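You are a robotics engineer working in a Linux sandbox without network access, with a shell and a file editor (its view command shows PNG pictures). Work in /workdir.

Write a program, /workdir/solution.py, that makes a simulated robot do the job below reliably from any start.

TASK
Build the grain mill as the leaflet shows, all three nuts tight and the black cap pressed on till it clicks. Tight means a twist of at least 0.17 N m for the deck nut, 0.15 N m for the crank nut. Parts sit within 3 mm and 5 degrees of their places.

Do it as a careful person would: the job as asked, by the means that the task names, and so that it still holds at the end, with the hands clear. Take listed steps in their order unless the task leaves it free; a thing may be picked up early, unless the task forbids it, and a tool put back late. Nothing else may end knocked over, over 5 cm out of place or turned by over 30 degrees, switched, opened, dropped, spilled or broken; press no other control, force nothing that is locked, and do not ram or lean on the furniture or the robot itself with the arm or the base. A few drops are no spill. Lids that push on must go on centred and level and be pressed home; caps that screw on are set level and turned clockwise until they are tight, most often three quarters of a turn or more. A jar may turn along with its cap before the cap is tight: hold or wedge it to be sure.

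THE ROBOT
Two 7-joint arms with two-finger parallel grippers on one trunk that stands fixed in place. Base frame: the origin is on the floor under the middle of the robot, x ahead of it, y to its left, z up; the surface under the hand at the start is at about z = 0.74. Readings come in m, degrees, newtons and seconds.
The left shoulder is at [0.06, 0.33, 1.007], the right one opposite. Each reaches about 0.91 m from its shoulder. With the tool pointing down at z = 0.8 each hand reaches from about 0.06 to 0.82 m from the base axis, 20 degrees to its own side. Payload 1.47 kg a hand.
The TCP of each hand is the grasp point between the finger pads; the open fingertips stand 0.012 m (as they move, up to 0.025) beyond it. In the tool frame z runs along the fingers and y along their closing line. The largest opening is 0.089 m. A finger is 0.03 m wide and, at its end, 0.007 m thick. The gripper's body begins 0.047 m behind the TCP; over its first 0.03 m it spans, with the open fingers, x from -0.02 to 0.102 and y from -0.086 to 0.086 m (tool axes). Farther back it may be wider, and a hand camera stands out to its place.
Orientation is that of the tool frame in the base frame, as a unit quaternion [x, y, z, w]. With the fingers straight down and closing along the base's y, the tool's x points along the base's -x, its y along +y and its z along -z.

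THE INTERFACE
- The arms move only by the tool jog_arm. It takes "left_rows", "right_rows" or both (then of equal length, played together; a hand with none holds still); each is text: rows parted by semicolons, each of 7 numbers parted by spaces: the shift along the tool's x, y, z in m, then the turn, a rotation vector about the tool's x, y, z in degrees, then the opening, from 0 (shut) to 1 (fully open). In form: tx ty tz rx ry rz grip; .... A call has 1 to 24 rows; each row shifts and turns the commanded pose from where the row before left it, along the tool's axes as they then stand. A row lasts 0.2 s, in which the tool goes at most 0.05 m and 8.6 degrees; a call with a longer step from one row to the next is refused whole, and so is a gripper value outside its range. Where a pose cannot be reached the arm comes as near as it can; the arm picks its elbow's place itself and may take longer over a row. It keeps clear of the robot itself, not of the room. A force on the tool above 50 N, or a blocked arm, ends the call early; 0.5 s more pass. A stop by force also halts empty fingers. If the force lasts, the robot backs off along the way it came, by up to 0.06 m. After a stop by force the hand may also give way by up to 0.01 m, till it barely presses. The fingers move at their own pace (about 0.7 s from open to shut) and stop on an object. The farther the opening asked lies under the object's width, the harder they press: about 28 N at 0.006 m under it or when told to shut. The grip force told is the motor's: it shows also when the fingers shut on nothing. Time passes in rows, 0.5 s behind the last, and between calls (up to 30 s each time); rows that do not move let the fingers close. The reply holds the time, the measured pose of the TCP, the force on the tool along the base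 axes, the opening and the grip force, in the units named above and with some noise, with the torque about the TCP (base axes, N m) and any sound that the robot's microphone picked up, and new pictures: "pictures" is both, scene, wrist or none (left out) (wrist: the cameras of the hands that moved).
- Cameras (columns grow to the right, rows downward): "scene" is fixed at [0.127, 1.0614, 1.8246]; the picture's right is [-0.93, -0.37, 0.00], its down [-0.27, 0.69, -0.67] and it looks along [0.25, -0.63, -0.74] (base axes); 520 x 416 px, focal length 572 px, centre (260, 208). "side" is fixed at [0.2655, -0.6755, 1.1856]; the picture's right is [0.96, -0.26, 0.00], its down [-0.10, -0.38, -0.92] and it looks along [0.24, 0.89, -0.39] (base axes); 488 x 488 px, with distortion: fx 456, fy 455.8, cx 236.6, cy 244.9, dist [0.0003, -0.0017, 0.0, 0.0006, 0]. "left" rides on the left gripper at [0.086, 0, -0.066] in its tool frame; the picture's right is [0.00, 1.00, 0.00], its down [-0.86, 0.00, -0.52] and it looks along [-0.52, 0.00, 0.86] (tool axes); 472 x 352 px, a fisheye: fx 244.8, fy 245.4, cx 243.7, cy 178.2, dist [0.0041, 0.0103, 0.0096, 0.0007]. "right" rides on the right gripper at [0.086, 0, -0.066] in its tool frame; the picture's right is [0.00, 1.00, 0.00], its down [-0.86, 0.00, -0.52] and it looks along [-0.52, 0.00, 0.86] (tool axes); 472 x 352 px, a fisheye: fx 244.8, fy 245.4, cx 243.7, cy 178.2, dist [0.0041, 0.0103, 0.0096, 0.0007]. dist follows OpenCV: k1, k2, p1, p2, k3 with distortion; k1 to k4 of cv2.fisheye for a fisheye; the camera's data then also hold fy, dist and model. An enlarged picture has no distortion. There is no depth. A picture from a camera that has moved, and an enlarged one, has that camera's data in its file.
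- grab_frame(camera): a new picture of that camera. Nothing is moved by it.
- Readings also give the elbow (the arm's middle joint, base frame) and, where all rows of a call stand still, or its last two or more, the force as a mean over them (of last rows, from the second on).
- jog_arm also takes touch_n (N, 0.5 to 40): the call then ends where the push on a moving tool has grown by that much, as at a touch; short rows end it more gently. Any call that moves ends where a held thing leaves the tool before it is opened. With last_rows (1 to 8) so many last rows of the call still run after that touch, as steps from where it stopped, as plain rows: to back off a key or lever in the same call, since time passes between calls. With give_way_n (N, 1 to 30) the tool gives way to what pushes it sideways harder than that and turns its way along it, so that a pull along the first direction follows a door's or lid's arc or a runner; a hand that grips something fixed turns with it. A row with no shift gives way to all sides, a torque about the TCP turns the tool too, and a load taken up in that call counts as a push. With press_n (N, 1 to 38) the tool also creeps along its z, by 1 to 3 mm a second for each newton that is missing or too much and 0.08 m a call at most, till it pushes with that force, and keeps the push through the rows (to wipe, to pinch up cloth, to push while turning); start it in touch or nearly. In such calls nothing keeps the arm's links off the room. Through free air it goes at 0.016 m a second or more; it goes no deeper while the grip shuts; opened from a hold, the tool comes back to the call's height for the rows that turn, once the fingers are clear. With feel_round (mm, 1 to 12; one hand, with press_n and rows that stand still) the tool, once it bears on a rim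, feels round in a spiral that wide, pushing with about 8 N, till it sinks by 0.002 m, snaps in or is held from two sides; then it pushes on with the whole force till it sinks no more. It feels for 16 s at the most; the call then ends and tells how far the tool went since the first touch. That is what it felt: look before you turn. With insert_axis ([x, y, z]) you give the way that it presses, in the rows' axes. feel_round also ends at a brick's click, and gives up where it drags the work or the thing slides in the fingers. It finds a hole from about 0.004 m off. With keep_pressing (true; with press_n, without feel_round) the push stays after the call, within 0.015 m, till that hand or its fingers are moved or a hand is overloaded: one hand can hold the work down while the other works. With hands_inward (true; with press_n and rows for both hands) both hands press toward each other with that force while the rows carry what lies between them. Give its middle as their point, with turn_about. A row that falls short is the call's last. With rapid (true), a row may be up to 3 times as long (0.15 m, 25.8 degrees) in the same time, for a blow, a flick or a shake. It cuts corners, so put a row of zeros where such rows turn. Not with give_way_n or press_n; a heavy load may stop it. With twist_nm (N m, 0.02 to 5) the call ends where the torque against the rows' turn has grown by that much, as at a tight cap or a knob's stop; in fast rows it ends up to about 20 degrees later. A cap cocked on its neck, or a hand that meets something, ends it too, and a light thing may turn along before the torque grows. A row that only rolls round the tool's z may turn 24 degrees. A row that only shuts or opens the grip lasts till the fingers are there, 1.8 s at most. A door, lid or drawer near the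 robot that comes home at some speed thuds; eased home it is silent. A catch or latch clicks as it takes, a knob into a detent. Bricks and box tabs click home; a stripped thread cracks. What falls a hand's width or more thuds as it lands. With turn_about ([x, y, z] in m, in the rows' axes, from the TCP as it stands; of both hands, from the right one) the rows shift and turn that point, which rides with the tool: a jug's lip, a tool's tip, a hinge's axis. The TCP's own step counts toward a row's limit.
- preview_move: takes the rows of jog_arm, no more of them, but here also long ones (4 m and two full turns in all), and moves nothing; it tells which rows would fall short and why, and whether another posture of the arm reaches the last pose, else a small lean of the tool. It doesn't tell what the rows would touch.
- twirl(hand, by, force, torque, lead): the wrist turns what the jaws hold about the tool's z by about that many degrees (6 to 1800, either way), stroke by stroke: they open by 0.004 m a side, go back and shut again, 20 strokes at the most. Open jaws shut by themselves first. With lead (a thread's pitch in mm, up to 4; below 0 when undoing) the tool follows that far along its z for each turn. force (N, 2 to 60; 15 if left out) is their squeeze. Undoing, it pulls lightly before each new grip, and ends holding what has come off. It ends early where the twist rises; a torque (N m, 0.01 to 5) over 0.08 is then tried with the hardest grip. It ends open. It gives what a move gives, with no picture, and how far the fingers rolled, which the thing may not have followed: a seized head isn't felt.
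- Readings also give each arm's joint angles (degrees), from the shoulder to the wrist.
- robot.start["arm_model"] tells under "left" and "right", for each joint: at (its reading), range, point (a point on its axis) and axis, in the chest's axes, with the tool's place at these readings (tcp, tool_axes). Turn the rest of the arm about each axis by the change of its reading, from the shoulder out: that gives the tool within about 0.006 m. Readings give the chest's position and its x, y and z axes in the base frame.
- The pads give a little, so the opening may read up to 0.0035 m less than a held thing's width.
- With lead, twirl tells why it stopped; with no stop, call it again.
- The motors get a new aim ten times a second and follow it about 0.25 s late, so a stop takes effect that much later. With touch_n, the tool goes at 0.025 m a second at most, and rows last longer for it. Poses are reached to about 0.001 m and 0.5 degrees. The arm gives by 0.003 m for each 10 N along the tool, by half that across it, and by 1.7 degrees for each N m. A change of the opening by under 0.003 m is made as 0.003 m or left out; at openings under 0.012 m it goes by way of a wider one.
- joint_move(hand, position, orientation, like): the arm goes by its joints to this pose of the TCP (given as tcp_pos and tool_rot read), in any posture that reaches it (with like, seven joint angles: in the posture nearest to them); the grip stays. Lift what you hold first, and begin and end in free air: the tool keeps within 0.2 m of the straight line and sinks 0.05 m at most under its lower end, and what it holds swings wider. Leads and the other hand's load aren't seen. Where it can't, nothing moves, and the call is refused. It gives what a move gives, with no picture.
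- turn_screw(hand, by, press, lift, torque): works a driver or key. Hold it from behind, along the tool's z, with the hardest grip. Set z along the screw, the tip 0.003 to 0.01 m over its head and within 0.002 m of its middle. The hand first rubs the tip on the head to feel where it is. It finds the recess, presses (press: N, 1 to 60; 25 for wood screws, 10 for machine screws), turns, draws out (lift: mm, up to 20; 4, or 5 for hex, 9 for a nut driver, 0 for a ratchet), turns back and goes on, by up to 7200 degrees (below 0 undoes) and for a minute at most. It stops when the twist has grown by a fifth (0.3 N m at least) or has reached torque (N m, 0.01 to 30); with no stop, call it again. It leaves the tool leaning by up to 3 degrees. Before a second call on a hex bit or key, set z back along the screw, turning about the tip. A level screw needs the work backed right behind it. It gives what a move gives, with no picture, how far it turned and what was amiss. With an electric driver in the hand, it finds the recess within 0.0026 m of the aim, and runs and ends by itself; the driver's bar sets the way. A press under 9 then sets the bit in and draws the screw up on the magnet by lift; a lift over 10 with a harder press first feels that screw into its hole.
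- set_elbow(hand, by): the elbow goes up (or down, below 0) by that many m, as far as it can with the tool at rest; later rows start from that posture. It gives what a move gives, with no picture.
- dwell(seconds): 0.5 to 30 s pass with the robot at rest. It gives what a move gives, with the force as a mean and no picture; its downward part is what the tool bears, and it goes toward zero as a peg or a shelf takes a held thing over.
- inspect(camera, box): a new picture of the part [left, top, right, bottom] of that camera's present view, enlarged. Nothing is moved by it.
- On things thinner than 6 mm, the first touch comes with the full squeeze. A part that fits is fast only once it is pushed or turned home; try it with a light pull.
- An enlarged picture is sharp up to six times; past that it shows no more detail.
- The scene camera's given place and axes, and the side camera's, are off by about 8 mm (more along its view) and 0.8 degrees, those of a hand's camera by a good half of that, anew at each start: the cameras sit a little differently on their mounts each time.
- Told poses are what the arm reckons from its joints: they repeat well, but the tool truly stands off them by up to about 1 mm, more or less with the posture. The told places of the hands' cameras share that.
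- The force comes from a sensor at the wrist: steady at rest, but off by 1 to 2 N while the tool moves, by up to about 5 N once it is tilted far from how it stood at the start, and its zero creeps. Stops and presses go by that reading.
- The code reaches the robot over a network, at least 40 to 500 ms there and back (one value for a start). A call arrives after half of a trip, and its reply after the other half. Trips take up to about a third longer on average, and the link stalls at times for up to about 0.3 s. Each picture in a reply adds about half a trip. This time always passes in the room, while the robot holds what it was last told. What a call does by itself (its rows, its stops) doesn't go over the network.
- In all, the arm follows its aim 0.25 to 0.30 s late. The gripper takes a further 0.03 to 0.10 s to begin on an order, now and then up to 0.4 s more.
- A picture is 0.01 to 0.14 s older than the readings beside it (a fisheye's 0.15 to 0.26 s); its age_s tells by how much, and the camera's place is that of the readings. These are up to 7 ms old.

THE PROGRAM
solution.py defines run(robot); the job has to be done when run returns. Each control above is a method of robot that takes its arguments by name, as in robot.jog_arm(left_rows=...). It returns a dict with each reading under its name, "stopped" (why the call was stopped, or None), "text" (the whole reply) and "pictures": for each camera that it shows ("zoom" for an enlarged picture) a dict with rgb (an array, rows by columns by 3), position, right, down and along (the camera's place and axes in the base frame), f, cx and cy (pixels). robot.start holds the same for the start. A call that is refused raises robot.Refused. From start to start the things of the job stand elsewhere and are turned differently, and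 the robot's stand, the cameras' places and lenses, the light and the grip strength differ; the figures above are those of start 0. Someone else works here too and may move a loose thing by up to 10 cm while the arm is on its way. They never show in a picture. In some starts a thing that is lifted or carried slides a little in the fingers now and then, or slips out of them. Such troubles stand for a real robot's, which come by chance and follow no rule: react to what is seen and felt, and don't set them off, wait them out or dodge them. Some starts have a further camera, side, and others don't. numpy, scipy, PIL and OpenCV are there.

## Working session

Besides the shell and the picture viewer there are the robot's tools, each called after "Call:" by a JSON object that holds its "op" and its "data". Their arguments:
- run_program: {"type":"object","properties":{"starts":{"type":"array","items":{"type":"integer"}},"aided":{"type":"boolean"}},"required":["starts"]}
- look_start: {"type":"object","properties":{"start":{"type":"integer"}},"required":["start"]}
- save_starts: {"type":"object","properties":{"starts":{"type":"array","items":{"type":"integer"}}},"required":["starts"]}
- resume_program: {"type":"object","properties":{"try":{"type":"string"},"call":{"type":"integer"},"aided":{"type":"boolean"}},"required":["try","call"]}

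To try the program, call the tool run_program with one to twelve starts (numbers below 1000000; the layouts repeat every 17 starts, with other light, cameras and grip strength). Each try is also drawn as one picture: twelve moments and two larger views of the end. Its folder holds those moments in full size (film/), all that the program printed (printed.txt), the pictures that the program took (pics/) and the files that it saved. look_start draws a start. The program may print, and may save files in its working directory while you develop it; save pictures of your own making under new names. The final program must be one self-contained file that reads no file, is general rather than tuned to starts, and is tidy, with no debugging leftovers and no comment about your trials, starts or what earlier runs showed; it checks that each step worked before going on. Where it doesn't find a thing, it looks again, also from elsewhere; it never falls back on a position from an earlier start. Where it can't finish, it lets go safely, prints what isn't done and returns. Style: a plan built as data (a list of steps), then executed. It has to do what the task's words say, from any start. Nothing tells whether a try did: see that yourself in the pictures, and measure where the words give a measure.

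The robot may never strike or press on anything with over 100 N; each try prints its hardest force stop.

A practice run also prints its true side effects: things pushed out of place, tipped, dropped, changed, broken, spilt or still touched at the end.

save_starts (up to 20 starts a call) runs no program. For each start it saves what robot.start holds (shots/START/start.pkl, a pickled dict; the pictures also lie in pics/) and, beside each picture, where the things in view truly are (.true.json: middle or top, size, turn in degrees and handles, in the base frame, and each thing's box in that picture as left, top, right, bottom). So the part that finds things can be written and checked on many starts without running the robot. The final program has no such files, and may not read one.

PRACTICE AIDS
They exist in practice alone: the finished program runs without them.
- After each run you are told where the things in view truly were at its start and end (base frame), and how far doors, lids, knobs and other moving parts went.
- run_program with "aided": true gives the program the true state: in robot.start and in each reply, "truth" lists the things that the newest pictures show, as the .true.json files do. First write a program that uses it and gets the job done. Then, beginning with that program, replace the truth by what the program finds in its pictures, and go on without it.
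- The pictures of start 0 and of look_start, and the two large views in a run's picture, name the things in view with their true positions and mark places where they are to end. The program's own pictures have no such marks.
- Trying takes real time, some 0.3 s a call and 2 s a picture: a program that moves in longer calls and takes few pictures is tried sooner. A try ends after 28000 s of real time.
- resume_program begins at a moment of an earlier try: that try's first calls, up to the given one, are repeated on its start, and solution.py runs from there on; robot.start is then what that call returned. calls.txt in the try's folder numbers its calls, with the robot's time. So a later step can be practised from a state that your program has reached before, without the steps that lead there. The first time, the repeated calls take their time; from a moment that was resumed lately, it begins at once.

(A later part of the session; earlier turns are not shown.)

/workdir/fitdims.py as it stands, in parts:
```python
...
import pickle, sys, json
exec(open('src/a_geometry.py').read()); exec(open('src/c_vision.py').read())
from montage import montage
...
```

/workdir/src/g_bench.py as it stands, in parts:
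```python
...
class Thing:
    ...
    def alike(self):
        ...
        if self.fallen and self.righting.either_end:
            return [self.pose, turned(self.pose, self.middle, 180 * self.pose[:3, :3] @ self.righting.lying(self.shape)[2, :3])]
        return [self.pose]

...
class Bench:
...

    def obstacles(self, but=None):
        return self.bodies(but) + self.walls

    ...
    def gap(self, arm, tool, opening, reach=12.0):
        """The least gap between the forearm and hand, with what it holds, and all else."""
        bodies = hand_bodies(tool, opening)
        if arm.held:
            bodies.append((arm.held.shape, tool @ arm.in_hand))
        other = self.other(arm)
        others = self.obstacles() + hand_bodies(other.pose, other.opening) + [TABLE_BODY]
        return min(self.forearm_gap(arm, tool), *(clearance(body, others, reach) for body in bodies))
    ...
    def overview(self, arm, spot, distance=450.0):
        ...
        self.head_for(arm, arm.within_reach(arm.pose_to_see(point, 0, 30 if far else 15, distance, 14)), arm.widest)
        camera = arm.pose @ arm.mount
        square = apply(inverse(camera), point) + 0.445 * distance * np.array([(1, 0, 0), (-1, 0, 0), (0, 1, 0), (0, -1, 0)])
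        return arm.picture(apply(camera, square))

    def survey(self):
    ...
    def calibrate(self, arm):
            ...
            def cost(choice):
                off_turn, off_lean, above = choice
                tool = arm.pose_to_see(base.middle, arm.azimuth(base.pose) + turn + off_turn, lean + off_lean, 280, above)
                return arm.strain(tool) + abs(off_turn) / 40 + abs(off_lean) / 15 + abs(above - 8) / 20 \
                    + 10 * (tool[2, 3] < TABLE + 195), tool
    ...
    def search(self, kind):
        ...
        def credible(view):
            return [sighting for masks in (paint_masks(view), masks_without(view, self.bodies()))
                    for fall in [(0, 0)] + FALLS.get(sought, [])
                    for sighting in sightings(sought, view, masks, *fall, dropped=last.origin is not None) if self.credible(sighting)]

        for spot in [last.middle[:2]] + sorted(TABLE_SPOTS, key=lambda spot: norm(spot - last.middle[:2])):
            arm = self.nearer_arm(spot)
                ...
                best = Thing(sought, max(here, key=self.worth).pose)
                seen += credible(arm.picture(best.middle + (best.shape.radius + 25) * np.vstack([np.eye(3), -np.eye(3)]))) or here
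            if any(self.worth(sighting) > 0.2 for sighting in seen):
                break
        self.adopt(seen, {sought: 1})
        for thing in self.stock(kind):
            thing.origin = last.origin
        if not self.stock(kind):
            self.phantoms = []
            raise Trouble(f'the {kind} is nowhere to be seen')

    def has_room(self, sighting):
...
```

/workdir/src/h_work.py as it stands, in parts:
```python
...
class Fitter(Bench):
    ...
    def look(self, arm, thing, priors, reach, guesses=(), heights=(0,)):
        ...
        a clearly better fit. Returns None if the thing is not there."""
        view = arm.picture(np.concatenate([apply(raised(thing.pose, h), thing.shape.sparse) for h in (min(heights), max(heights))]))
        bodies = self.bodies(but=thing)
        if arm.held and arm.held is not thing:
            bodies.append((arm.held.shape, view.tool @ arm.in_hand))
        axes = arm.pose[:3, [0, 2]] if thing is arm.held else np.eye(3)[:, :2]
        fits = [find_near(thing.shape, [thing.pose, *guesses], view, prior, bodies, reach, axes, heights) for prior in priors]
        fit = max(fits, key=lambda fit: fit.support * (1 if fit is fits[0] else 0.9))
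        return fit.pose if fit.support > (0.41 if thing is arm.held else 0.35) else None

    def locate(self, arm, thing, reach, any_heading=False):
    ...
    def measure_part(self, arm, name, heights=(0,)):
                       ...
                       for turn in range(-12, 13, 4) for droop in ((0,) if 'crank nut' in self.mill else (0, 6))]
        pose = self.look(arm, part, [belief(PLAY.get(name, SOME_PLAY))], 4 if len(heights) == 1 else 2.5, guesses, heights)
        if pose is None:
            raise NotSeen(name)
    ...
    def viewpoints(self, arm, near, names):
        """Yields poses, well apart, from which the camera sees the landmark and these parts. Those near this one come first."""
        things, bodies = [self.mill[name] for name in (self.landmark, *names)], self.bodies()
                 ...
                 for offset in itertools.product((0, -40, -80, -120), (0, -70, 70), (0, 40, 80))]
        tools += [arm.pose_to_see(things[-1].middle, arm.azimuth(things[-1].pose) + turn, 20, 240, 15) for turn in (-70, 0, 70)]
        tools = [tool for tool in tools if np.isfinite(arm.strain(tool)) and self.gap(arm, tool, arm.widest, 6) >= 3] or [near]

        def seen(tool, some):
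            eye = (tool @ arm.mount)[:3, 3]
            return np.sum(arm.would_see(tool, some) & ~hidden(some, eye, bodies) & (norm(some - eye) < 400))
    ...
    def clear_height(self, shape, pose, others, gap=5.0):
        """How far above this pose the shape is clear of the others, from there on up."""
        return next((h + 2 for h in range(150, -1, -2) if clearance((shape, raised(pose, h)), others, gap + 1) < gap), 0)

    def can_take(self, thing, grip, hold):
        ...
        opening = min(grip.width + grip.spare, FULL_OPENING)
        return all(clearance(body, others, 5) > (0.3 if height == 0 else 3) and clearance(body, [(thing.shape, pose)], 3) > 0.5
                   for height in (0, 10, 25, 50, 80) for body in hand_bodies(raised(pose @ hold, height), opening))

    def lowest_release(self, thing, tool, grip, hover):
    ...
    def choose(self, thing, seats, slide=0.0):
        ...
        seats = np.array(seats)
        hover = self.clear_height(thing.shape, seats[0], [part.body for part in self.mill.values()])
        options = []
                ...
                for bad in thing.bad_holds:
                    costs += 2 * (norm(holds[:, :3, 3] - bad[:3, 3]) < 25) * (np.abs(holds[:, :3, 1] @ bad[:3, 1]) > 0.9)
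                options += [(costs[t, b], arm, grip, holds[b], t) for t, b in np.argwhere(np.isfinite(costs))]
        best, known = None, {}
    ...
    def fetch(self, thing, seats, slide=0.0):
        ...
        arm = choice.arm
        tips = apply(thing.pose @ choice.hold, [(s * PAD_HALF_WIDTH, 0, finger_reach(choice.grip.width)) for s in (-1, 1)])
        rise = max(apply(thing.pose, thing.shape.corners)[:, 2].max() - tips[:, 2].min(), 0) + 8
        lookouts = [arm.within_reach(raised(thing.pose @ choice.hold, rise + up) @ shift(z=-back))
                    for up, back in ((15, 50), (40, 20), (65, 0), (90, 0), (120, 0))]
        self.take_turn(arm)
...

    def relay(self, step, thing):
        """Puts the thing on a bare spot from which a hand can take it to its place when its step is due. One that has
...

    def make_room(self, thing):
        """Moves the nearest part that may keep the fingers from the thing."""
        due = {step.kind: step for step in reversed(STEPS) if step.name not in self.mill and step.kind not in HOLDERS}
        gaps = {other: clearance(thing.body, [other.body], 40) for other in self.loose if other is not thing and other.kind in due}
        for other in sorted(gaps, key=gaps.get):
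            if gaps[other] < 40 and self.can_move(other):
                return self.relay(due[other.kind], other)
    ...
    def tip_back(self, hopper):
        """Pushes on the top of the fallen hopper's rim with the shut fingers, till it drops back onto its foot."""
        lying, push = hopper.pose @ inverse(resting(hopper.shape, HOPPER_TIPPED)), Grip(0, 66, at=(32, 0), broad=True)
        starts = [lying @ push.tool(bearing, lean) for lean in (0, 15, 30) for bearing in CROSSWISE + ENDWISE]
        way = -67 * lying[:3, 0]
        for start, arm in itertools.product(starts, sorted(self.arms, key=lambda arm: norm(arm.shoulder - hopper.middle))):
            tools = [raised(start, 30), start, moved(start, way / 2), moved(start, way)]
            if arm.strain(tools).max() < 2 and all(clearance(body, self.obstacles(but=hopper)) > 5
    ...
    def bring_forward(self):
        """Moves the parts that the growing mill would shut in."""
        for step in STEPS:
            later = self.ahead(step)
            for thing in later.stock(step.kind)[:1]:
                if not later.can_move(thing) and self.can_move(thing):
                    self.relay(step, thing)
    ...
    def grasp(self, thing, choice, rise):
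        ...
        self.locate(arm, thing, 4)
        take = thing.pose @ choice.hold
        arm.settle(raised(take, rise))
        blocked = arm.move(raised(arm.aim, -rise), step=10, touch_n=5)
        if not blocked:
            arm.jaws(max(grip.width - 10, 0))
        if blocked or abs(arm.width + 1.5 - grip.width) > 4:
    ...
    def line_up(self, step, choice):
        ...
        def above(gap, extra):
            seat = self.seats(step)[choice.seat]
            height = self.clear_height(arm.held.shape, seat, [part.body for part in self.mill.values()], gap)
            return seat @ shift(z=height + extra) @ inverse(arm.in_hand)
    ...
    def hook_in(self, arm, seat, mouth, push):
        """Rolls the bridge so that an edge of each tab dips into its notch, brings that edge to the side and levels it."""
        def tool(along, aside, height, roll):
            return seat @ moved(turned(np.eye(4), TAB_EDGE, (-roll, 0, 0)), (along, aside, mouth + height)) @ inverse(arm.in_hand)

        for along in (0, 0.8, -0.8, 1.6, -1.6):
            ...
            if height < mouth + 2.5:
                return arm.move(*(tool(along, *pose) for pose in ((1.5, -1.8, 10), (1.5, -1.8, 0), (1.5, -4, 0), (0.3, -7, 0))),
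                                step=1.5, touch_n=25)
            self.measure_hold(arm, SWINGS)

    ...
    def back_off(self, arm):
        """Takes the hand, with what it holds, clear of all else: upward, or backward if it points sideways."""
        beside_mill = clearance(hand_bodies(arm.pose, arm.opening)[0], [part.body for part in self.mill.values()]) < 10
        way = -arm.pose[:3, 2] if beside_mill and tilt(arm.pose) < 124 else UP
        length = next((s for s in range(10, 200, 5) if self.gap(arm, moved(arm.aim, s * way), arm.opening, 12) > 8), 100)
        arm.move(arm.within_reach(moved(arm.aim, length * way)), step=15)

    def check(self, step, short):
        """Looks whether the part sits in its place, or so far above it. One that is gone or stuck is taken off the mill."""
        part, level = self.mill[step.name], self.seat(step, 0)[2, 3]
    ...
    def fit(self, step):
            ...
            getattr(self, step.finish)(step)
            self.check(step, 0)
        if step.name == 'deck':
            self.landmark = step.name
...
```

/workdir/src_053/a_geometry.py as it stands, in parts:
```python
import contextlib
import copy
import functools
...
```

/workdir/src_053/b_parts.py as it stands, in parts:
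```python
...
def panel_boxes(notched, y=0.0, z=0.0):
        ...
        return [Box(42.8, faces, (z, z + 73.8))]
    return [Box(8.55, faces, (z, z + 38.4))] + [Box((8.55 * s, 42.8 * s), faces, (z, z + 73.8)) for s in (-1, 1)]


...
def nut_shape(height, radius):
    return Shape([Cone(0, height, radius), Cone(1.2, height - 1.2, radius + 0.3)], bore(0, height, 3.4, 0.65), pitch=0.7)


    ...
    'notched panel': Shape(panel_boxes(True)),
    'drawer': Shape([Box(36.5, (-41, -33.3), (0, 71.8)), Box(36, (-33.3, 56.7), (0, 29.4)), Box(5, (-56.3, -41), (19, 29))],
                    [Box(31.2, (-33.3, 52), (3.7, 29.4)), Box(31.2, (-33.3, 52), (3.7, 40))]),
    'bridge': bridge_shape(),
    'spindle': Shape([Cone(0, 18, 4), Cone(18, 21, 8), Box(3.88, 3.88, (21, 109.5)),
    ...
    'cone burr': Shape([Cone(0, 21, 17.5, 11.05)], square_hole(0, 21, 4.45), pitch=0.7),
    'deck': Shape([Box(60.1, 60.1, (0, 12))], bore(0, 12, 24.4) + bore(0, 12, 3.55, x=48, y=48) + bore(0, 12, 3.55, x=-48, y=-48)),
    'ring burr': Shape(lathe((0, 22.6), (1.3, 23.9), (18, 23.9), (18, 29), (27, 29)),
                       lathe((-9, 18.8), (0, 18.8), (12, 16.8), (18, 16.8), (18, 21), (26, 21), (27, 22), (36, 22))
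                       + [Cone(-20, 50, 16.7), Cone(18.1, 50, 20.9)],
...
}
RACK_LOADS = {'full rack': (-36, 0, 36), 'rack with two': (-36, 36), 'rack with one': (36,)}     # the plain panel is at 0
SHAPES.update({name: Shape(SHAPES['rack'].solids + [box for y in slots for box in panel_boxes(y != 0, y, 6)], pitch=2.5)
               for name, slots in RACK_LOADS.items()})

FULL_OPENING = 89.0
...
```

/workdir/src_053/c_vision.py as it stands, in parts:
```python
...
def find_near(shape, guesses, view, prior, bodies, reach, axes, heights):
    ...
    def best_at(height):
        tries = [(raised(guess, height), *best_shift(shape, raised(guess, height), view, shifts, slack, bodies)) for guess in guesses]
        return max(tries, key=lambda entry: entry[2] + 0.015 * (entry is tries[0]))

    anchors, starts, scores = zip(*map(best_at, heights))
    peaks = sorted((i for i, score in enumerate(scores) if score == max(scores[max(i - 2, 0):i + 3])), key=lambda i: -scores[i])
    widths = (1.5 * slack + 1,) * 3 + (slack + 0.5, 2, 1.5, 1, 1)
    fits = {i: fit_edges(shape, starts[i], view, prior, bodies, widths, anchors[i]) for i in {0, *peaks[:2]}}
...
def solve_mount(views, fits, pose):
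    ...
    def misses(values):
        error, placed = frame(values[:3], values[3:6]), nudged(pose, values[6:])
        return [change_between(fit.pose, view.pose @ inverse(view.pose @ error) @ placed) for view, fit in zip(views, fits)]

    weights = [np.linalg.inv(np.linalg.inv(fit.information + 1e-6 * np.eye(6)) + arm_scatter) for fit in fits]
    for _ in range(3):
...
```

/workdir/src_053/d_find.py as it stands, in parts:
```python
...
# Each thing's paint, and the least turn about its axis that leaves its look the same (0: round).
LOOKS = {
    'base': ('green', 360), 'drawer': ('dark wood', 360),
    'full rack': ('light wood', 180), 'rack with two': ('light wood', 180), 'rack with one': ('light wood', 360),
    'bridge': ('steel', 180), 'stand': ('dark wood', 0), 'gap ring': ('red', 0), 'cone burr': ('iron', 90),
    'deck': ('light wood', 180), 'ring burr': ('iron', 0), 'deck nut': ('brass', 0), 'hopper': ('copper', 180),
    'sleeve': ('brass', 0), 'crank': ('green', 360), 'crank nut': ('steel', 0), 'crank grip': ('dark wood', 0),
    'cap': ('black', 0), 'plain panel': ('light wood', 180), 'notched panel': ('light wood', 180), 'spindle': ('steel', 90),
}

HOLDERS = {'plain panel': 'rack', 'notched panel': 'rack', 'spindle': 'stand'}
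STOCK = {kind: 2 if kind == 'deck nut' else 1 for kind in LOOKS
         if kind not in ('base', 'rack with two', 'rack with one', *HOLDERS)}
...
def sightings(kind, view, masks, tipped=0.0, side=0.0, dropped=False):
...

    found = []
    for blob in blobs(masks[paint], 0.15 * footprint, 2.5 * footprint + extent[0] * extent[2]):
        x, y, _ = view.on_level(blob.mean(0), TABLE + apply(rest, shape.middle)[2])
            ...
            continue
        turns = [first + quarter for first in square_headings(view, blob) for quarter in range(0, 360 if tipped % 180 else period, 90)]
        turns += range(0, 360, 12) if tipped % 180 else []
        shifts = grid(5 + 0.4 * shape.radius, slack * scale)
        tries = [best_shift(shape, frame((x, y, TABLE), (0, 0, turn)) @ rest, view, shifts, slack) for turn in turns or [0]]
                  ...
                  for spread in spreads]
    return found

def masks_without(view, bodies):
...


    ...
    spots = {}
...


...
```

View /workdir/v/m.png

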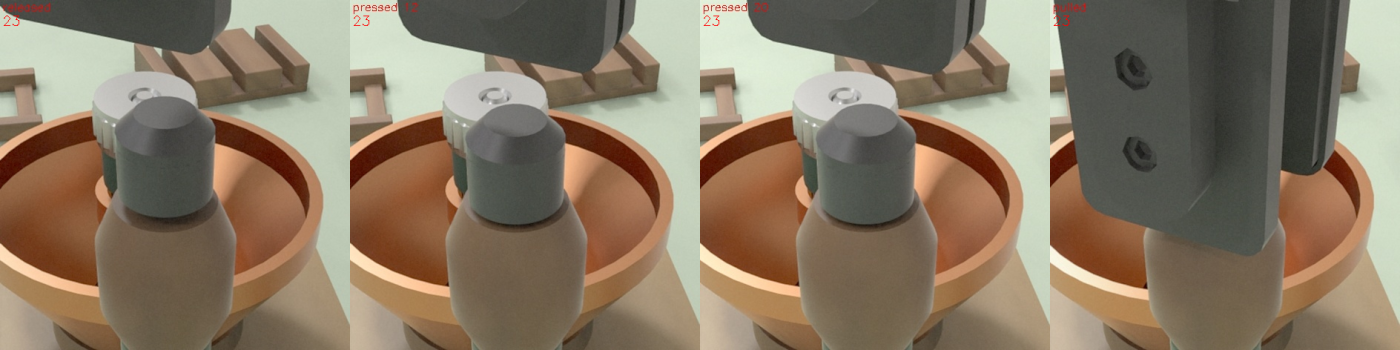

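```bash
cd /workdir && python - <<'EOF'
from ed import *
sub('src/f_plan.py',"(72.3, 0, 42), short=2, finish","(72.3, 0, 42), push=3, short=4, finish",
"# how far above its place it comes to rest, to be screwed or pressed home","# how far above its place it is let go, to be screwed or pressed home")
sub('src/h_work.py',"            self.check(step, 0)\n","            self.check(step, 0 if step.twist else step.short)       # a click tells more than a picture\n")
EOF
cat > /tmp/q.py <<'EOF'
import sys; sys.argv=['x']
exec(open('t_fuzz.py').read().split("if __name__=='__main__':\n    for seed")[0])
def mr(s,t): print(t.kind,t.pose[:3,3].round(),[(o.kind,round(float(clearance(t.body,[o.body],60)),1),o.pose[:2,3].round()) for o in (*s.loose,*s.mill.values()) if o is not t and clearance(t.body,[o.body],60)<60],[round(float(clearance(t.body,[w],60))) for w in s.walls])
wrap_(Fitter,'make_room',mr); one(37)
EOF
python /tmp/q.py; python - <<'EOF'
import glob,re
# where did "someone" move things to
for f in sorted(glob.glob('/workdir/runs/04[128]_*/log.txt')+glob.glob('/workdir/runs/053_*/log.txt')):
    L=open(f).read().split('\n')
    for i,l in enumerate(L):
        if 'no longer' in l:
            at=[x for x in L[:i] if 'choose' in x][-1:]; fo=[x for x in L[i:i+4] if x.startswith('FOUND')]
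            print(f[14:-8],l[8:30],'|',fo[:1])
EOF
```

```text
gap ring [756.  36. 740.] [('base', 48.8, array([622.,  39.]))] [60, 60, 10, 60, 13]
37 053_start29 False ['room gap ring', 'fit the gap ring: no hand can get at the gap ring', 'fit the gap ring: search gap ring'] 8s
041_start14 gap ring: the gap ring | []
041_start7 back deck nut: the dec | []
041_start7 back deck nut: the dec | []
041_start7 back deck nut: the dec | []
041_start7 back deck nut: the dec | []
041_start7 back deck nut: the dec | []
042_start0 fit the ring burr: the | []
042_start11 fit the drawer: the dr | []
042_start14 fit the back panel: th | []
042_start14 fit the back panel: th | []
042_start16 fit the ring burr: the | []
042_start7 fit the back panel: th | []
042_start7 fit the back panel: th | []
042_start7 fit the back panel: th | []
042_start8 fit the drawer: the dr | []
048_start1 fit the back panel: th | []
048_start1 fit the back panel: th | []
048_start1 fit the back panel: th | []
048_start1 fit the back panel: th | []
048_start1 fit the back panel: th | []
048_start1 fit the back panel: th | []
048_start11 fit the hopper: the ho | []
048_start11 fit the hopper: the ho | []
048_start11 fit the hopper: the ho | []
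048_start11 fit the hopper: the ho | []
048_start11 fit the hopper: the ho | []
048_start14 fit the crank nut: the | []
048_start25 fit the back deck nut: | []
048_start27 fit the back deck nut: | []
048_start7 fit the drawer: the dr | []
053_start1 fit the gap ring: the  | ['FOUND <467.4 14.2 739.9|-0.0 0.0>']
053_start11 fit the cap: the cap i | ['FOUND <559.0 276.0 740.0|0.0 0.0>']
053_start29 fit the ring burr: the | ['FOUND <453.1 -259.9 739.5|-0.0 0.0>']
053_start31 move the parts that th | []
053_start32 fit the bridge: the br | ['FOUND <547.2 228.7 739.5|96.5 0.1>']
053_start37 fit the spindle: the s | []
```

```bash
cd /workdir && ./lg.sh 053_start29 "STEP 14" | head -14 | cut -c1-140; ./lg.sh 053_start31 "STEP -1" | head -8 | cut -c1-140;  ./lg.sh 053_start31 "STEP 11" | head -8 | cut -c1-140; grep -h "stopped" runs/053_*/log.txt | sed 's/#[0-9]*//; s/row [0-9]*//; s/left\|right//g' | cut -c1-120 | sort | uniq -c | sort -rn | head; grep -h "out of reach" runs/053_*/log.txt | head -3 | cut -c1-200
```

```text
STEP 14 crank #611 cpu 86
  #617 look l crank sup 0.67 len 563 d [0.1 -0.2 -0.9 0 -0.1 0.8]
  choose left w 11.70 lean 0 bearing -34 slide 0 at <362.1 66.5 739.3|-34.2 0.1>
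  #620 look l crank sup 0.63 len 555 d [0.2 -0.1 -0.2 0 0 0]
  #622 settle n 2 was [-0.4 -0.4 0.4 0.1 0.2 0] is [0.4 0.8 -0.5 -0.4 0.1 0]
TROUBLE fit the crank: the fingers met something on their way to the crank
  #631 look r crank sup 0.67 len 581 d [-0.9 0.5 0.5 0.1 0 -0.5]
  choose right w 6.90 lean 0 bearing 55 slide 0 at <361.5 67.0 739.6|-34.7 0.2>
  #634 look r crank sup 0.68 len 577 d [0.1 0 -0.2 0.1 0 0.1]
  #634 settle n 0 was [-0.3 0 0.4 0.1 -0.2 -0.2] is [-0.3 0 0.4 0.1 -0.2 -0.2]
  #636 jaws 0 -> 6.8 F [0.7 -0.5 0.2]
  #639 look r crank* sup 0.59 len 495 d [-0.6 0.1 -0.6 0.7 -0.7 0.2]
  #642 look r deck sup 0.74 len 411 d [-0.1 -0.7 -0.1 0 0 0.1]
  #643 look r spindle sup 0.64 len 168 d [0.1 -0.1 0 0.5 0.1 -2.9]
STEP -1 move the parts  #58 cpu 26
RELAY deck nut <739.5 128.8 739.9|0 0>
  #65 look l deck nut sup 0.66 len 266 d [0 -0.9 -0.1 0 0 0]
  choose left w 22.40 lean 10 bearing 45 slide 0 at <739.5 127.9 739.9|0 0>
  #68 look l deck nut sup 0.15 len 262 d [1.1 -1.2 0 0 0 0]
TROUBLE move the parts that the mill would shut in: the deck nut is no longer where it was
STEP 0 back panel #68 cpu 32
  #71 look l plain panel sup 0.71 len 348 d [-2.7 0.3 0.3 0.6 1.6 -0.1]
STEP 11 back deck nut #456 cpu 73
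SEARCH deck nut
FOUND <744.7 58.0 740.1|0 0>
  #466 look r deck nut sup 0.71 len 212 d [-0.9 -0.4 -0.3 0 0 0]
  choose right w 22.40 lean 40 bearing 60 slide 0 at <743.8 57.6 739.8|0 0>
  #469 look r deck nut sup 0.65 len 244 d [0 0 0 0 0 0]
  #471 settle n 2 was [0.3 0.8 -0.5 -0.2 0 0.1] is [0.5 -0.4 -0.5 -0.2 0 0.1]
  #473 jaws 12.4 -> 21.9 F [0.1 1.5 2.3]
    112     jog_arm stopped in  ( hand): the torque grew by the amount asked; the commanded pose is now the measured one
      1     jog_arm stopped in  ( hand): the held thing  the tool; the commanded pose is now the measured one
```

```bash
cd /workdir && awk 'length>120 {print FILENAME":"FNR": "length}' src/*.py | tr '\n' ' '; python -m pyflakes --version; python -m pycodestyle --version; python -m black --version; python --version
```

```text
src/b_parts.py:42: 121 src/b_parts.py:49: 124 src/b_parts.py:56: 131 src/b_parts.py:73: 122 src/c_vision.py:220: 134 src/c_vision.py:224: 128 src/c_vision.py:238: 124 src/d_find.py:30: 124 src/d_find.py:136: 135 src/d_find.py:139: 124 src/d_find.py:154: 129 src/d_find.py:161: 121 src/e_arm.py:220: 126 src/e_arm.py:221: 127 src/e_arm.py:230: 124 src/e_arm.py:236: 122 src/f_plan.py:70: 132 src/g_bench.py:48: 128 src/g_bench.py:174: 124 src/g_bench.py:205: 122 src/g_bench.py:241: 134 src/g_bench.py:248: 130 src/h_work.py:51: 132 src/h_work.py:56: 126 src/h_work.py:99: 123 src/h_work.py:107: 128 src/h_work.py:112: 128 src/h_work.py:113: 127 src/h_work.py:163: 121 src/h_work.py:168: 127 src/h_work.py:197: 121 src/h_work.py:240: 123 src/h_work.py:294: 126 src/h_work.py:310: 131 src/h_work.py:322: 123 src/h_work.py:437: 123 src/h_work.py:439: 130 src/h_work.py:446: 128 src/h_work.py:499: 121 src/h_work.py:503: 124 src/i_finish.py:21: 129 src/i_finish.py:61: 121 src/i_finish.py:103: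 125 src/i_finish.py:199: 126 src/i_finish.py:207: 140 Python 3.13.15
python3.13: No module named pyflakes
python3.13: No module named pycodestyle
python3.13: No module named black
```

```bash
cd /workdir && rm -rf src_055 && cp -r src src_055 && python - <<'EOF'
from ed import *
sub('src/a_geometry.py','import contextlib\n','''"""Builds the grain mill as its leaflet shows.

The hand cameras find each part by fitting the edges of its known shape to enlarged pictures. STEPS tells where each
part goes and PLAN lists all that is to be done; run() works through that list. Lengths are in millimetres and angles
in degrees, but for what is passed to the robot.
"""

import contextlib
''')
sub('src/b_parts.py',
"""    return [Box(8.55, faces, (z, z + 38.4))] + [Box((8.55 * s, 42.8 * s), faces, (z, z + 73.8)) for s in (-1, 1)]
""","""    return [Box(8.55, faces, (z, z + 38.4))] + [Box((8.55 * s, 42.8 * s), faces, (z, z + 73.8)) for s in (-1, 1)]
""",
"""    return Shape([Cone(0, height, radius), Cone(1.2, height - 1.2, radius + 0.3)], bore(0, height, 3.4, 0.65), pitch=0.7)
""","""    knurl = Cone(1.2, height - 1.2, radius + 0.3)
    return Shape([Cone(0, height, radius), knurl], bore(0, height, 3.4, 0.65), pitch=0.7)
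""",
"""    'drawer': Shape([Box(36.5, (-41, -33.3), (0, 71.8)), Box(36, (-33.3, 56.7), (0, 29.4)), Box(5, (-56.3, -41), (19, 29))],
""","""    'drawer': Shape([Box(36.5, (-41, -33.3), (0, 71.8)), Box(36, (-33.3, 56.7), (0, 29.4)),
                     Box(5, (-56.3, -41), (19, 29))],
""",
"""bore(0, 12, 24.4) + bore(0, 12, 3.55, x=48, y=48) + bore(0, 12, 3.55, x=-48, y=-48)),
""","""
                  bore(0, 12, 24.4) + bore(0, 12, 3.55, x=48, y=48) + bore(0, 12, 3.55, x=-48, y=-48)),
""","Box(60.1, 60.1, (0, 12))], \n","Box(60.1, 60.1, (0, 12))],\n",
"""RACK_LOADS = {'full rack': (-36, 0, 36), 'rack with two': (-36, 36), 'rack with one': (36,)}     # the plain panel is at 0
SHAPES.update({name: Shape(SHAPES['rack'].solids + [box for y in slots for box in panel_boxes(y != 0, y, 6)], pitch=2.5)
               for name, slots in RACK_LOADS.items()})
""","""
# The slots of the rack that hold a panel; the plain one stands in the middle.
RACK_LOADS = {'full rack': (-36, 0, 36), 'rack with two': (-36, 36), 'rack with one': (36,)}
SHAPES.update({name: Shape(SHAPES['rack'].solids + [box for y in slots for box in panel_boxes(y != 0, y, 6)], pitch=2.5)
               for name, slots in RACK_LOADS.items()})
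""")
sub('src/c_vision.py',
"""        tries = [(raised(guess, height), *best_shift(shape, raised(guess, height), view, shifts, slack, bodies)) for guess in guesses]
""","""        poses = [raised(guess, height) for guess in guesses]
        tries = [(pose, *best_shift(shape, pose, view, shifts, slack, bodies)) for pose in poses]
""",
"""    peaks = sorted((i for i, score in enumerate(scores) if score == max(scores[max(i - 2, 0):i + 3])), key=lambda i: -scores[i])
""","""    peaks = [i for i, score in enumerate(scores) if score == max(scores[max(i - 2, 0):i + 3])]
    peaks.sort(key=lambda i: -scores[i])
""",
"""        return [change_between(fit.pose, view.pose @ inverse(view.pose @ error) @ placed) for view, fit in zip(views, fits)]
""","""        return [change_between(fit.pose, view.pose @ inverse(view.pose @ error) @ placed)
                for view, fit in zip(views, fits)]
""")
between('src/d_find.py',"LOOKS = {","HOLDERS =","""LOOKS = {
    'base': ('green', 360),
    'full rack': ('light wood', 180), 'rack with two': ('light wood', 180), 'rack with one': ('light wood', 360),
    'plain panel': ('light wood', 180), 'notched panel': ('light wood', 180), 'drawer': ('dark wood', 360),
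    'bridge': ('steel', 180), 'stand': ('dark wood', 0), 'spindle': ('steel', 90), 'gap ring': ('red', 0),
    'cone burr': ('iron', 90), 'deck': ('light wood', 180), 'ring burr': ('iron', 0), 'deck nut': ('brass', 0),
    'hopper': ('copper', 180), 'sleeve': ('brass', 0), 'crank': ('green', 360), 'crank nut': ('steel', 0),
    'crank grip': ('dark wood', 0), 'cap': ('black', 0),
}

""")
sub('src/d_find.py',
"""        turns = [first + quarter for first in square_headings(view, blob) for quarter in range(0, 360 if tipped % 180 else period, 90)]
        turns += range(0, 360, 12) if tipped % 180 else []
        shifts = grid(5 + 0.4 * shape.radius, slack * scale)
        tries = [best_shift(shape, frame((x, y, TABLE), (0, 0, turn)) @ rest, view, shifts, slack) for turn in turns or [0]]
        found += [rated(pose, spread) for pose, score in sorted(tries, key=lambda entry: -entry[1])[:4] if score > 0.35
                  for spread in spreads]
""","""        turns = [first + quarter for first in square_headings(view, blob) for quarter in quarters] + more_turns
        tries = [best_shift(shape, frame((x, y, TABLE), (0, 0, turn)) @ rest, view, shifts, slack)
                 for turn in turns or [0]]
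        tries.sort(key=lambda entry: -entry[1])
        found += [rated(pose, spread) for pose, score in tries[:4] if score > 0.35 for spread in spreads]
""",
"""    found = []
    for blob in blobs(masks[paint]""","""    quarters, more_turns = (range(0, 360, 90), list(range(0, 360, 12))) if tipped % 180 else (range(0, period, 90), [])
    found, shifts = [], grid(5 + 0.4 * shape.radius, slack * scale)
    for blob in blobs(masks[paint]""",
"""    return {paint: mask | known if paint == 'table' else mask & ~known for paint, mask in paint_masks(view).items()}
""","""    return {paint: mask | known if paint == 'table' else mask & ~known for paint, mask in paint_masks(view).items()}
""",
'''    """Settles look-alikes: one sighting a spot, of the kinds wanted, with the most worth in all. The best come first in seen."""
''','''    """Settles look-alikes: one sighting a spot, of the kinds wanted, with the most worth in all.

    The sightings have to be sorted, the best first."""
''',
"""    pairs = linear_sum_assignment([[worth(entry) ** 2 if entry else 0 for entry in row] for row in table], maximize=True)
    return [table[row][column] for row, column in zip(*pairs) if table[row][column]]
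""","""    gains = [[worth(entry) ** 2 if entry else 0 for entry in row] for row in table]
    pairs = zip(*linear_sum_assignment(gains, maximize=True))
    return [table[row][column] for row, column in pairs if table[row][column]]
""")
sub('src/e_arm.py',
"""        bodies = [(finger_shape(round(self.opening)), tool)] + ([(self.held.shape, tool @ self.in_hand)] if self.held else [])
        return np.all((pixels > 10) & (pixels < self.frame_size - 10), 1) & ~hidden(points, (tool @ self.mount)[:3, 3], bodies)
""","""        in_frame = np.all((pixels > 10) & (pixels < self.frame_size - 10), 1)
        bodies = [(finger_shape(round(self.opening)), tool), *self.load(tool)]
        return in_frame & ~hidden(points, (tool @ self.mount)[:3, 3], bodies)
""",
"""        return self.opening if self.held else FULL_OPENING
""","""        return self.opening if self.held else FULL_OPENING

    def load(self, tool):
        \"\"\"What the hand holds, as a list of bodies, with the tool at this pose.\"\"\"
        return [(self.held.shape, tool @ self.in_hand)] if self.held else []
""",
"""        zoom = self.call('inspect', camera=self.side, box=[int(v) for v in (*corner, *(corner + side))])['pictures']['zoom']
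""","""        box = [int(v) for v in (*corner, *(corner + side))]
        zoom = self.call('inspect', camera=self.side, box=box)['pictures']['zoom']
""",
'''"""The tool pose that has the point at this distance, so many degrees off the lens axis, away from the fingers."""''',
'''"""The tool pose that has the point at this distance, so far off the lens axis, away from the fingers."""''')
sub('src/f_plan.py',
"""        x, y, z = apply(self.lying(shape), self.spot)
        return Grip(self.width, max(z - 7, 1), ALL_ROUND if self.tipped == 180 else ENDWISE, (x, y), cost=2, rest=self.lying(shape))
""","""        x, y, z = apply(self.lying(shape), self.spot)
        bearings = ALL_ROUND if self.tipped == 180 else ENDWISE
        return Grip(self.width, max(z - 7, 1), bearings, (x, y), cost=2, rest=self.lying(shape))
""")
sub('src/g_bench.py',
"""            return [self.pose, turned(self.pose, self.middle, 180 * self.pose[:3, :3] @ self.righting.lying(self.shape)[2, :3])]
""","""            upward = self.pose[:3, :3] @ self.righting.lying(self.shape)[2, :3]
            return [self.pose, turned(self.pose, self.middle, 180 * upward)]
""",
"""        bodies = hand_bodies(tool, opening)
        if arm.held:
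            bodies.append((arm.held.shape, tool @ arm.in_hand))
        other = self.other(arm)
""","""        bodies, other = hand_bodies(tool, opening) + arm.load(tool), self.other(arm)
""",
"""        camera = arm.pose @ arm.mount
        square = apply(inverse(camera), point) + 0.445 * distance * np.array([(1, 0, 0), (-1, 0, 0), (0, 1, 0), (0, -1, 0)])
        return arm.picture(apply(camera, square))
""","""        across = (arm.pose @ arm.mount)[:3, :2].T
        return arm.picture(point + 0.445 * distance * np.vstack([across, -across]))
""",
"""                tool = arm.pose_to_see(base.middle, arm.azimuth(base.pose) + turn + off_turn, lean + off_lean, 280, above)
""","""                bearing = arm.azimuth(base.pose) + turn + off_turn
                tool = arm.pose_to_see(base.middle, bearing, lean + off_lean, 280, above)
""",
"""            return [sighting for masks in (paint_masks(view), masks_without(view, self.bodies()))
                    for fall in [(0, 0)] + FALLS.get(sought, [])
                    for sighting in sightings(sought, view, masks, *fall, dropped=last.origin is not None) if self.credible(sighting)]
""","""            return [sighting for masks in (paint_masks(view), masks_without(view, self.bodies()))
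                    for fall in [(0, 0)] + FALLS.get(sought, [])
                    for sighting in sightings(sought, view, masks, *fall, dropped=last.origin is not None)
                    if self.credible(sighting)]
""",
"""                seen += credible(arm.picture(best.middle + (best.shape.radius + 25) * np.vstack([np.eye(3), -np.eye(3)]))) or here
""","""                around = (best.shape.radius + 25) * np.vstack([np.eye(3), -np.eye(3)])
                seen += credible(arm.picture(best.middle + around)) or here
""")
sub('src/h_work.py',
"""        view = arm.picture(np.concatenate([apply(raised(thing.pose, h), thing.shape.sparse) for h in (min(heights), max(heights))]))
        bodies = self.bodies(but=thing)
        if arm.held and arm.held is not thing:
            bodies.append((arm.held.shape, view.tool @ arm.in_hand))
        axes = arm.pose[:3, [0, 2]] if thing is arm.held else np.eye(3)[:, :2]
        fits = [find_near(thing.shape, [thing.pose, *guesses], view, prior, bodies, reach, axes, heights) for prior in priors]
        fit = max(fits, key=lambda fit: fit.support * (1 if fit is fits[0] else 0.9))
        return fit.pose if fit.support > (0.41 if thing is arm.held else 0.35) else None
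""","""        points = apply(thing.pose, thing.shape.sparse)
        view = arm.picture(np.vstack([points + UP * min(heights), points + UP * max(heights)]))
        if thing is arm.held:
            bodies, axes, least = self.bodies(), arm.pose[:3, [0, 2]], 0.41
        else:
            bodies, axes, least = self.bodies(but=thing) + arm.load(view.tool), np.eye(3)[:, :2], 0.35
        fits = [find_near(thing.shape, [thing.pose, *guesses], view, prior, bodies, reach, axes, heights)
                for prior in priors]
        fit = max(fits, key=lambda fit: fit.support * (1 if fit is fits[0] else 0.9))
        return fit.pose if fit.support > least else None
""",
"""        pose = self.look(arm, part, [belief(PLAY.get(name, SOME_PLAY))], 4 if len(heights) == 1 else 2.5, guesses, heights)
""","""        reach = 4 if len(heights) == 1 else 2.5
        pose = self.look(arm, part, [belief(PLAY.get(name, SOME_PLAY))], reach, guesses, heights)
""",
'''"""Yields poses, well apart, from which the camera sees the landmark and these parts. Those near this one come first."""''',
'''"""Yields poses, well apart, from which the camera sees the landmark and these parts; near ones first."""''',
"""        tools += [arm.pose_to_see(things[-1].middle, arm.azimuth(things[-1].pose) + turn, 20, 240, 15) for turn in (-70, 0, 70)]
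        tools = [tool for tool in tools if np.isfinite(arm.strain(tool)) and self.gap(arm, tool, arm.widest, 6) >= 3] or [near]
""","""        tools += [arm.pose_to_see(things[-1].middle, arm.azimuth(things[-1].pose) + turn, 20, 240, 15)
                  for turn in (-70, 0, 70)]
        tools = [tool for tool in tools
                 if np.isfinite(arm.strain(tool)) and self.gap(arm, tool, arm.widest, 6) >= 3] or [near]
""",
"""        return next((h + 2 for h in range(150, -1, -2) if clearance((shape, raised(pose, h)), others, gap + 1) < gap), 0)
""","""        return next((height + 2 for height in range(150, -1, -2)
                     if clearance((shape, raised(pose, height)), others, gap + 1) < gap), 0)
""",
"""        return all(clearance(body, others, 5) > (0.3 if height == 0 else 3) and clearance(body, [(thing.shape, pose)], 3) > 0.5
                   for height in""","""        return all(clearance(body, others, 5) > (0.3 if height == 0 else 3)
                   and clearance(body, [(thing.shape, pose)], 3) > 0.5
                   for height in""",
"""                    costs += 2 * (norm(holds[:, :3, 3] - bad[:3, 3]) < 25) * (np.abs(holds[:, :3, 1] @ bad[:3, 1]) > 0.9)
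""","""                    same_line = np.abs(holds[:, :3, 1] @ bad[:3, 1]) > 0.9
                    costs += 2 * (same_line & (norm(holds[:, :3, 3] - bad[:3, 3]) < 25))
""",
"""        tips = apply(thing.pose @ choice.hold, [(s * PAD_HALF_WIDTH, 0, finger_reach(choice.grip.width)) for s in (-1, 1)])
        rise = max(apply(thing.pose, thing.shape.corners)[:, 2].max() - tips[:, 2].min(), 0) + 8
        lookouts = [arm.within_reach(raised(thing.pose @ choice.hold, rise + up) @ shift(z=-back))
""","""        take = thing.pose @ choice.hold
        tips = apply(take, [(s * PAD_HALF_WIDTH, 0, finger_reach(choice.grip.width)) for s in (-1, 1)])
        rise = max(apply(thing.pose, thing.shape.corners)[:, 2].max() - tips[:, 2].min(), 0) + 8
        lookouts = [arm.within_reach(raised(take, rise + up) @ shift(z=-back))
""",
"""        gaps = {other: clearance(thing.body, [other.body], 40) for other in self.loose if other is not thing and other.kind in due}
""","""        gaps = {other: clearance(thing.body, [other.body], 40)
                for other in self.loose if other is not thing and other.kind in due}
""",
"""        lying, push = hopper.pose @ inverse(resting(hopper.shape, HOPPER_TIPPED)), Grip(0, 66, at=(32, 0), broad=True)
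""","""        lying, push = hopper.pose @ inverse(resting(hopper.shape, HOPPER_TIPPED)), Grip(0, 66, at=(32, 0), broad=True)
""",
"""        way = -67 * lying[:3, 0]
        for start, arm in itertools.product(starts, sorted(self.arms, key=lambda arm: norm(arm.shoulder - hopper.middle))):
""","""        way, nearer = -67 * lying[:3, 0], self.nearer_arm(hopper.middle)
        for start, arm in itertools.product(starts, (nearer, self.other(nearer))):
""",
"""        blocked = arm.move(raised(arm.aim, -rise), step=10, touch_n=5)
""","""        blocked = arm.move(raised(arm.aim, -rise), step=10, touch_n=5) and arm.pose[2, 3] > take[2, 3] + 2
""",
'''        """Rolls the bridge so that an edge of each tab dips into its notch, brings that edge to the side and levels it."""
        def tool(along, aside, height, roll):
            return seat @ moved(turned(np.eye(4), TAB_EDGE, (-roll, 0, 0)), (along, aside, mouth + height)) @ inverse(arm.in_hand)
''','''        """Rolls the bridge so that an edge of each tab dips into its notch, takes that to the side and levels it."""
        def tool(along, aside, height, roll):
            rolled = turned(frame(), TAB_EDGE, (-roll, 0, 0))
            return seat @ moved(rolled, (along, aside, mouth + height)) @ inverse(arm.in_hand)
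''',
"""                return arm.move(*(tool(along, *pose) for pose in ((1.5, -1.8, 10), (1.5, -1.8, 0), (1.5, -4, 0), (0.3, -7, 0))),
                                step=1.5, touch_n=25)
""","""                way = (1.5, -1.8, 10), (1.5, -1.8, 0), (1.5, -4, 0), (0.3, -7, 0)
                arm.move(*(tool(along, *pose) for pose in way), step=1.5, touch_n=25)
                return
""",
"""        beside_mill = clearance(hand_bodies(arm.pose, arm.opening)[0], [part.body for part in self.mill.values()]) < 10
""","""        beside_mill = clearance(hand_bodies(arm.pose, arm.opening)[0], self.mill_bodies()) < 10
""",
"""        length = next((s for s in range(10, 200, 5) if self.gap(arm, moved(arm.aim, s * way), arm.opening, 12) > 8), 100)
""","""        length = next((s for s in range(10, 200, 5) if self.gap(arm, moved(arm.aim, s * way), arm.opening) > 8), 100)
""",
'''"""Looks whether the part sits in its place, or so far above it. One that is gone or stuck is taken off the mill."""''',
'''"""Looks whether the part sits in its place, or so far above it. One that is gone or stuck is fetched anew."""''',
"self.clear_height(thing.shape, seats[0], [part.body for part in self.mill.values()])","self.clear_height(thing.shape, seats[0], self.mill_bodies())",
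"self.clear_height(arm.held.shape, seat, [part.body for part in self.mill.values()], gap)","self.clear_height(arm.held.shape, seat, self.mill_bodies(), gap)",
'''        """Moves the parts that the growing mill would shut in."""
        for step in STEPS:
''','''        """Moves the parts that the growing mill would shut in."""
        while self.lost:
            self.search(next(iter(self.lost)))
        for step in STEPS:
''')
sub('src/g_bench.py',"""    def obstacles(self, but=None):
""","""    def mill_bodies(self):
        return [part.body for part in self.mill.values()]

    def obstacles(self, but=None):
""")
between('src/h_work.py',"    def relay(self","    def make_room",'''    def stand_up(self, thing, places, handy):
        """Stands the fallen thing up on one of these places where it is handy, or else lays it there so that it can
        be. Returns whether it did either."""
        way = thing.righting
        lying, let_go, upright = way.lying(thing.shape), way.let_go(thing.shape), resting(thing.shape, 0, way.side)
        goals = [place @ let_go for place in places if handy(place @ upright)]
        if self.carry(thing, goals):
            thing.pose = thing.pose @ inverse(let_go) @ upright
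            if tilt(let_go) > 45:
                self.lose(thing)
            return True
        return self.carry(thing, [place @ lying for place in places
                                  if goals and self.choose(Thing(thing.kind, place @ lying), goals, way.drop)])

    def relay(self, step, thing):
        """Moves the thing to a bare spot from which a hand can take it to its place when its step is due. One that
        has fallen is stood up, but for the spindle, which cannot stand."""
        later = self.ahead(step)
        rest = thing.righting.lying(thing.shape) if thing.fallen else frame()

        def handy(pose):
            return later.choose(Thing(thing.kind, pose), later.seats(step), step.slide)

        for spot in itertools.islice(self.bare_spots(thing), 30):
            places = [frame((*spot, TABLE), (0, 0, turn)) for turn in range(0, 360, 45)]
            if thing.fallen and thing.kind != 'spindle':
                done = self.stand_up(thing, places, handy)
            else:
                done = self.carry(thing, [place @ rest for place in places if handy(place @ rest)])
            if done:
                return
        raise Trouble(f'no hand can take the {thing.kind} to its place')

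''')
sub('src/i_finish.py',
"""            return np.isfinite(arm.strain(tool)) and all(clearance(body, others, 3) > 1 for body in hand_bodies(tool, self.wide))
""","""            gaps = (clearance(body, others, 3) for body in hand_bodies(tool, self.wide))
            return np.isfinite(arm.strain(tool)) and all(gap > 1 for gap in gaps)
""",
'''"""Turns till the wrist feels well over this twist, or at least a little over it where the fingers slip first."""''',
'''"""Turns till the wrist feels well over this twist, or a little over it where the fingers slip first."""''',
"""        others = self.obstacles() + [body for b in wrench.bearings[::2] for body in hand_bodies(wrench.tool(b), wrench.wide)]
""","""        others = self.obstacles() + [body for bearing in wrench.bearings[::2]
                                     for body in hand_bodies(wrench.tool(bearing), wrench.wide)]
""")
between('src/i_finish.py',"    def point_hopper",None,'''    def rim_hold(self, hopper):
        """The arm and the hold on the hopper's rim that suit best."""
        holds = [spin(z=turn) @ RIM_GRIP.tool(bearing, lean)
                 for turn, bearing, lean in itertools.product(ALL_ROUND, RIM_GRIP.bearings, RIM_GRIP.leans)]
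        options = [(arm.strain(raised(hopper.pose @ hold, 25)) + (180 - tilt(hold)) / 30, arm, hold)
                   for arm in self.arms for hold in holds]
        for cost, arm, hold in sorted(options, key=lambda option: option[0]):
            if np.isfinite(cost) and self.can_take(hopper, RIM_GRIP, hold):
                return arm, hold
        raise Trouble('no hand can turn the hopper')

    def measure_bar(self, arm, hopper):
        """Measures the hopper's heading, which only its narrow bar shows."""
        view, bodies = arm.picture(apply(hopper.pose, hopper.shape.sparse)), self.bodies(but=hopper)
        fits = [fit_edges(hopper.shape, hopper.pose @ spin(z=turn), view, belief(SOME_PLAY), bodies, (1, 1))
                for turn in range(-18, 19)]
        hopper.pose = max(fits, key=lambda fit: fit.support).pose

    def point_hopper(self, step):
        """Turns the hopper by its rim till its bar lies as on the leaflet, since the spindle drags it along."""
        hopper, opening = self.mill[step.name], RIM_GRIP.width + RIM_GRIP.spare
        arm, hold = self.rim_hold(hopper)
        self.get_ready(arm, hopper.pose @ hold)
        for _ in range(4):
            self.view_mill(arm, raised(hopper.pose @ hold, 60), step.name)
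            self.measure_bar(arm, hopper)
            off = wrap(heading(hopper.pose) - heading(self.mill['base'].pose), 180)
            if abs(off) < 2.5:
                return
            self.travel(arm, raised(hopper.pose @ hold, 15), opening)
            arm.settle(raised(hopper.pose @ hold, 15))
            if arm.move(raised(arm.aim, -15), step=4, touch_n=4):
                raise Trouble("the fingers met something on their way to the hopper's rim")
            arm.jaws(0)
            arm.move(*(turned(arm.aim, hopper.pose[:3, 3], -share * off * UP) for share in (0.25, 0.5, 0.75, 1)))
            hopper.pose = hopper.pose @ spin(z=-off)
            arm.jaws(opening)
            self.back_off(arm)
        raise Trouble('the hopper does not stay as it is turned')
''')
EOF
awk 'length>120 {print FILENAME":"FNR": "$0}' src/*.py; grep -n "self.lost" src/*.py
```

```text
src/g_bench.py:67:        self.lost = {}          # for each kind, the thing that went out of sight last
src/g_bench.py:226:        self.lost[thing.kind] = thing
src/g_bench.py:231:        last = self.lost.get(kind, self.mill['base'])
src/h_work.py:372:        while self.lost:
src/h_work.py:373:            self.search(next(iter(self.lost)))
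```

```bash
cd /workdir && python - <<'EOF'
from ed import *
sub('src/g_bench.py',"""        self.adopt(seen, {sought: 1})
        for thing in self.stock(kind):
            thing.origin = last.origin
        if not self.stock(kind):
            self.phantoms = []
            raise Trouble(f'the {kind} is nowhere to be seen')
""","""        known = self.stock(kind)
        self.adopt(seen, {sought: 1})
        found = [thing for thing in self.stock(kind) if thing not in known]
        if not found:
            self.phantoms = []
            raise Trouble(f'the {kind} is nowhere to be seen')
        for thing in found:
            thing.origin = last.origin
        self.lost.pop(kind, None)
""","# for each kind, the thing that went out of sight last","# for each kind, a thing that has gone out of sight")
sub('src/j_run.py',"except Trouble as trouble:","except (Trouble, np.linalg.LinAlgError) as trouble:")
sub('t_dry.py',"def search(self,kind): raise Trouble('search '+kind)","def search(self,kind): self.loose.append(self.lost.pop(kind))")
sub('t_fuzz.py',"""    def hook(b,task):
""","""    def fall(b,t):
        way=RIGHTINGS[t.kind][rng.integers(len(RIGHTINGS[t.kind]))]
        for _ in range(200):
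            xy=t.pose[:2,3]+rng.uniform(0,.6)*(b.mill['base'].pose[:2,3]-t.pose[:2,3])+rng.normal(0,40,2)
            p=frame((*xy,TABLE),(0,0,rng.uniform(0,360)))@way.lying(t.shape)
            if clearance((t.shape,p),b.obstacles(but=t))>2 and not any(overlap((t.shape,p),o) for o in b.bodies(but=t)):
                t.origin,t.pose,t.spread=t.pose,p,STANDING; NOTES.append('FALL %s %d'%(t.kind,way.tipped)); return
    def hook(b,task):
        if seed>=1000:
            if task.steps and task.action is Builder.fit and rng.random()<0.3:
                for t in b.stock(task.steps[0].kind)[:1]:
                    if t.kind in RIGHTINGS: fall(b,t)
            return
""")
EOF
(timeout 560 python t_fuzz.py 1000 8 > f1.txt 2>&1 &); timeout 100 python t_fuzz.py 18 2; timeout 450 python t_fuzz.py 1008 6 | cut -c1-330; cut -c1-330 f1.txt
```

```text
18 053_start44 True ['relay cone burr'] 43s
19 053_start11 True ['room gap ring', 'relay ring burr'] 48s
1008 053_start31 True ['FALL bridge 90', 'relay bridge', 'FALL cone burr 107', 'relay cone burr', 'FALL deck nut 90', 'relay deck nut', 'FALL sleeve 90', 'relay sleeve', 'FALL crank 153', 'relay crank'] 70s
1009 048_start19 False ['FALL plain panel 90', 'relay plain panel', 'FALL notched panel 90', 'relay notched panel', 'FALL cone burr 107', 'room cone burr', 'relay ring burr', 'relay deck nut', 'fit the cone burr: no hand can get at the cone burr'] 34s
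1010 048_start21 False ['FALL plain panel 90', 'relay plain panel', 'FALL hopper 180', 'relay hopper', 'FALL crank grip 90', 'room crank grip', 'fit the crank grip: no hand can get at the crank grip'] 44s
1011 053_start22 True ['FALL plain panel 90', 'relay plain panel', 'FALL bridge 90', 'relay bridge'] 41s
1012 048_start7 False ['FALL notched panel 90', 'room notched panel', 'fit the right panel: no hand can get at the notched panel'] 2s
1013 053_start26 False ['FALL notched panel 90', 'relay notched panel', 'FALL gap ring 90', 'room gap ring', 'relay cap', 'fit the gap ring: no hand can get at the gap ring'] 13s
```

```bash
cd /workdir; cut -c1-330 f1.txt; ps aux | grep t_fuzz | head -3
```

```text
agent    11932  0.0  0.0   7696  3284 ?        S    00:42   0:00 timeout 560 python t_fuzz.py 1000 8
agent    11963  0.0  0.0   4320  2672 ?        S    00:47   0:00 grep t_fuzz
```

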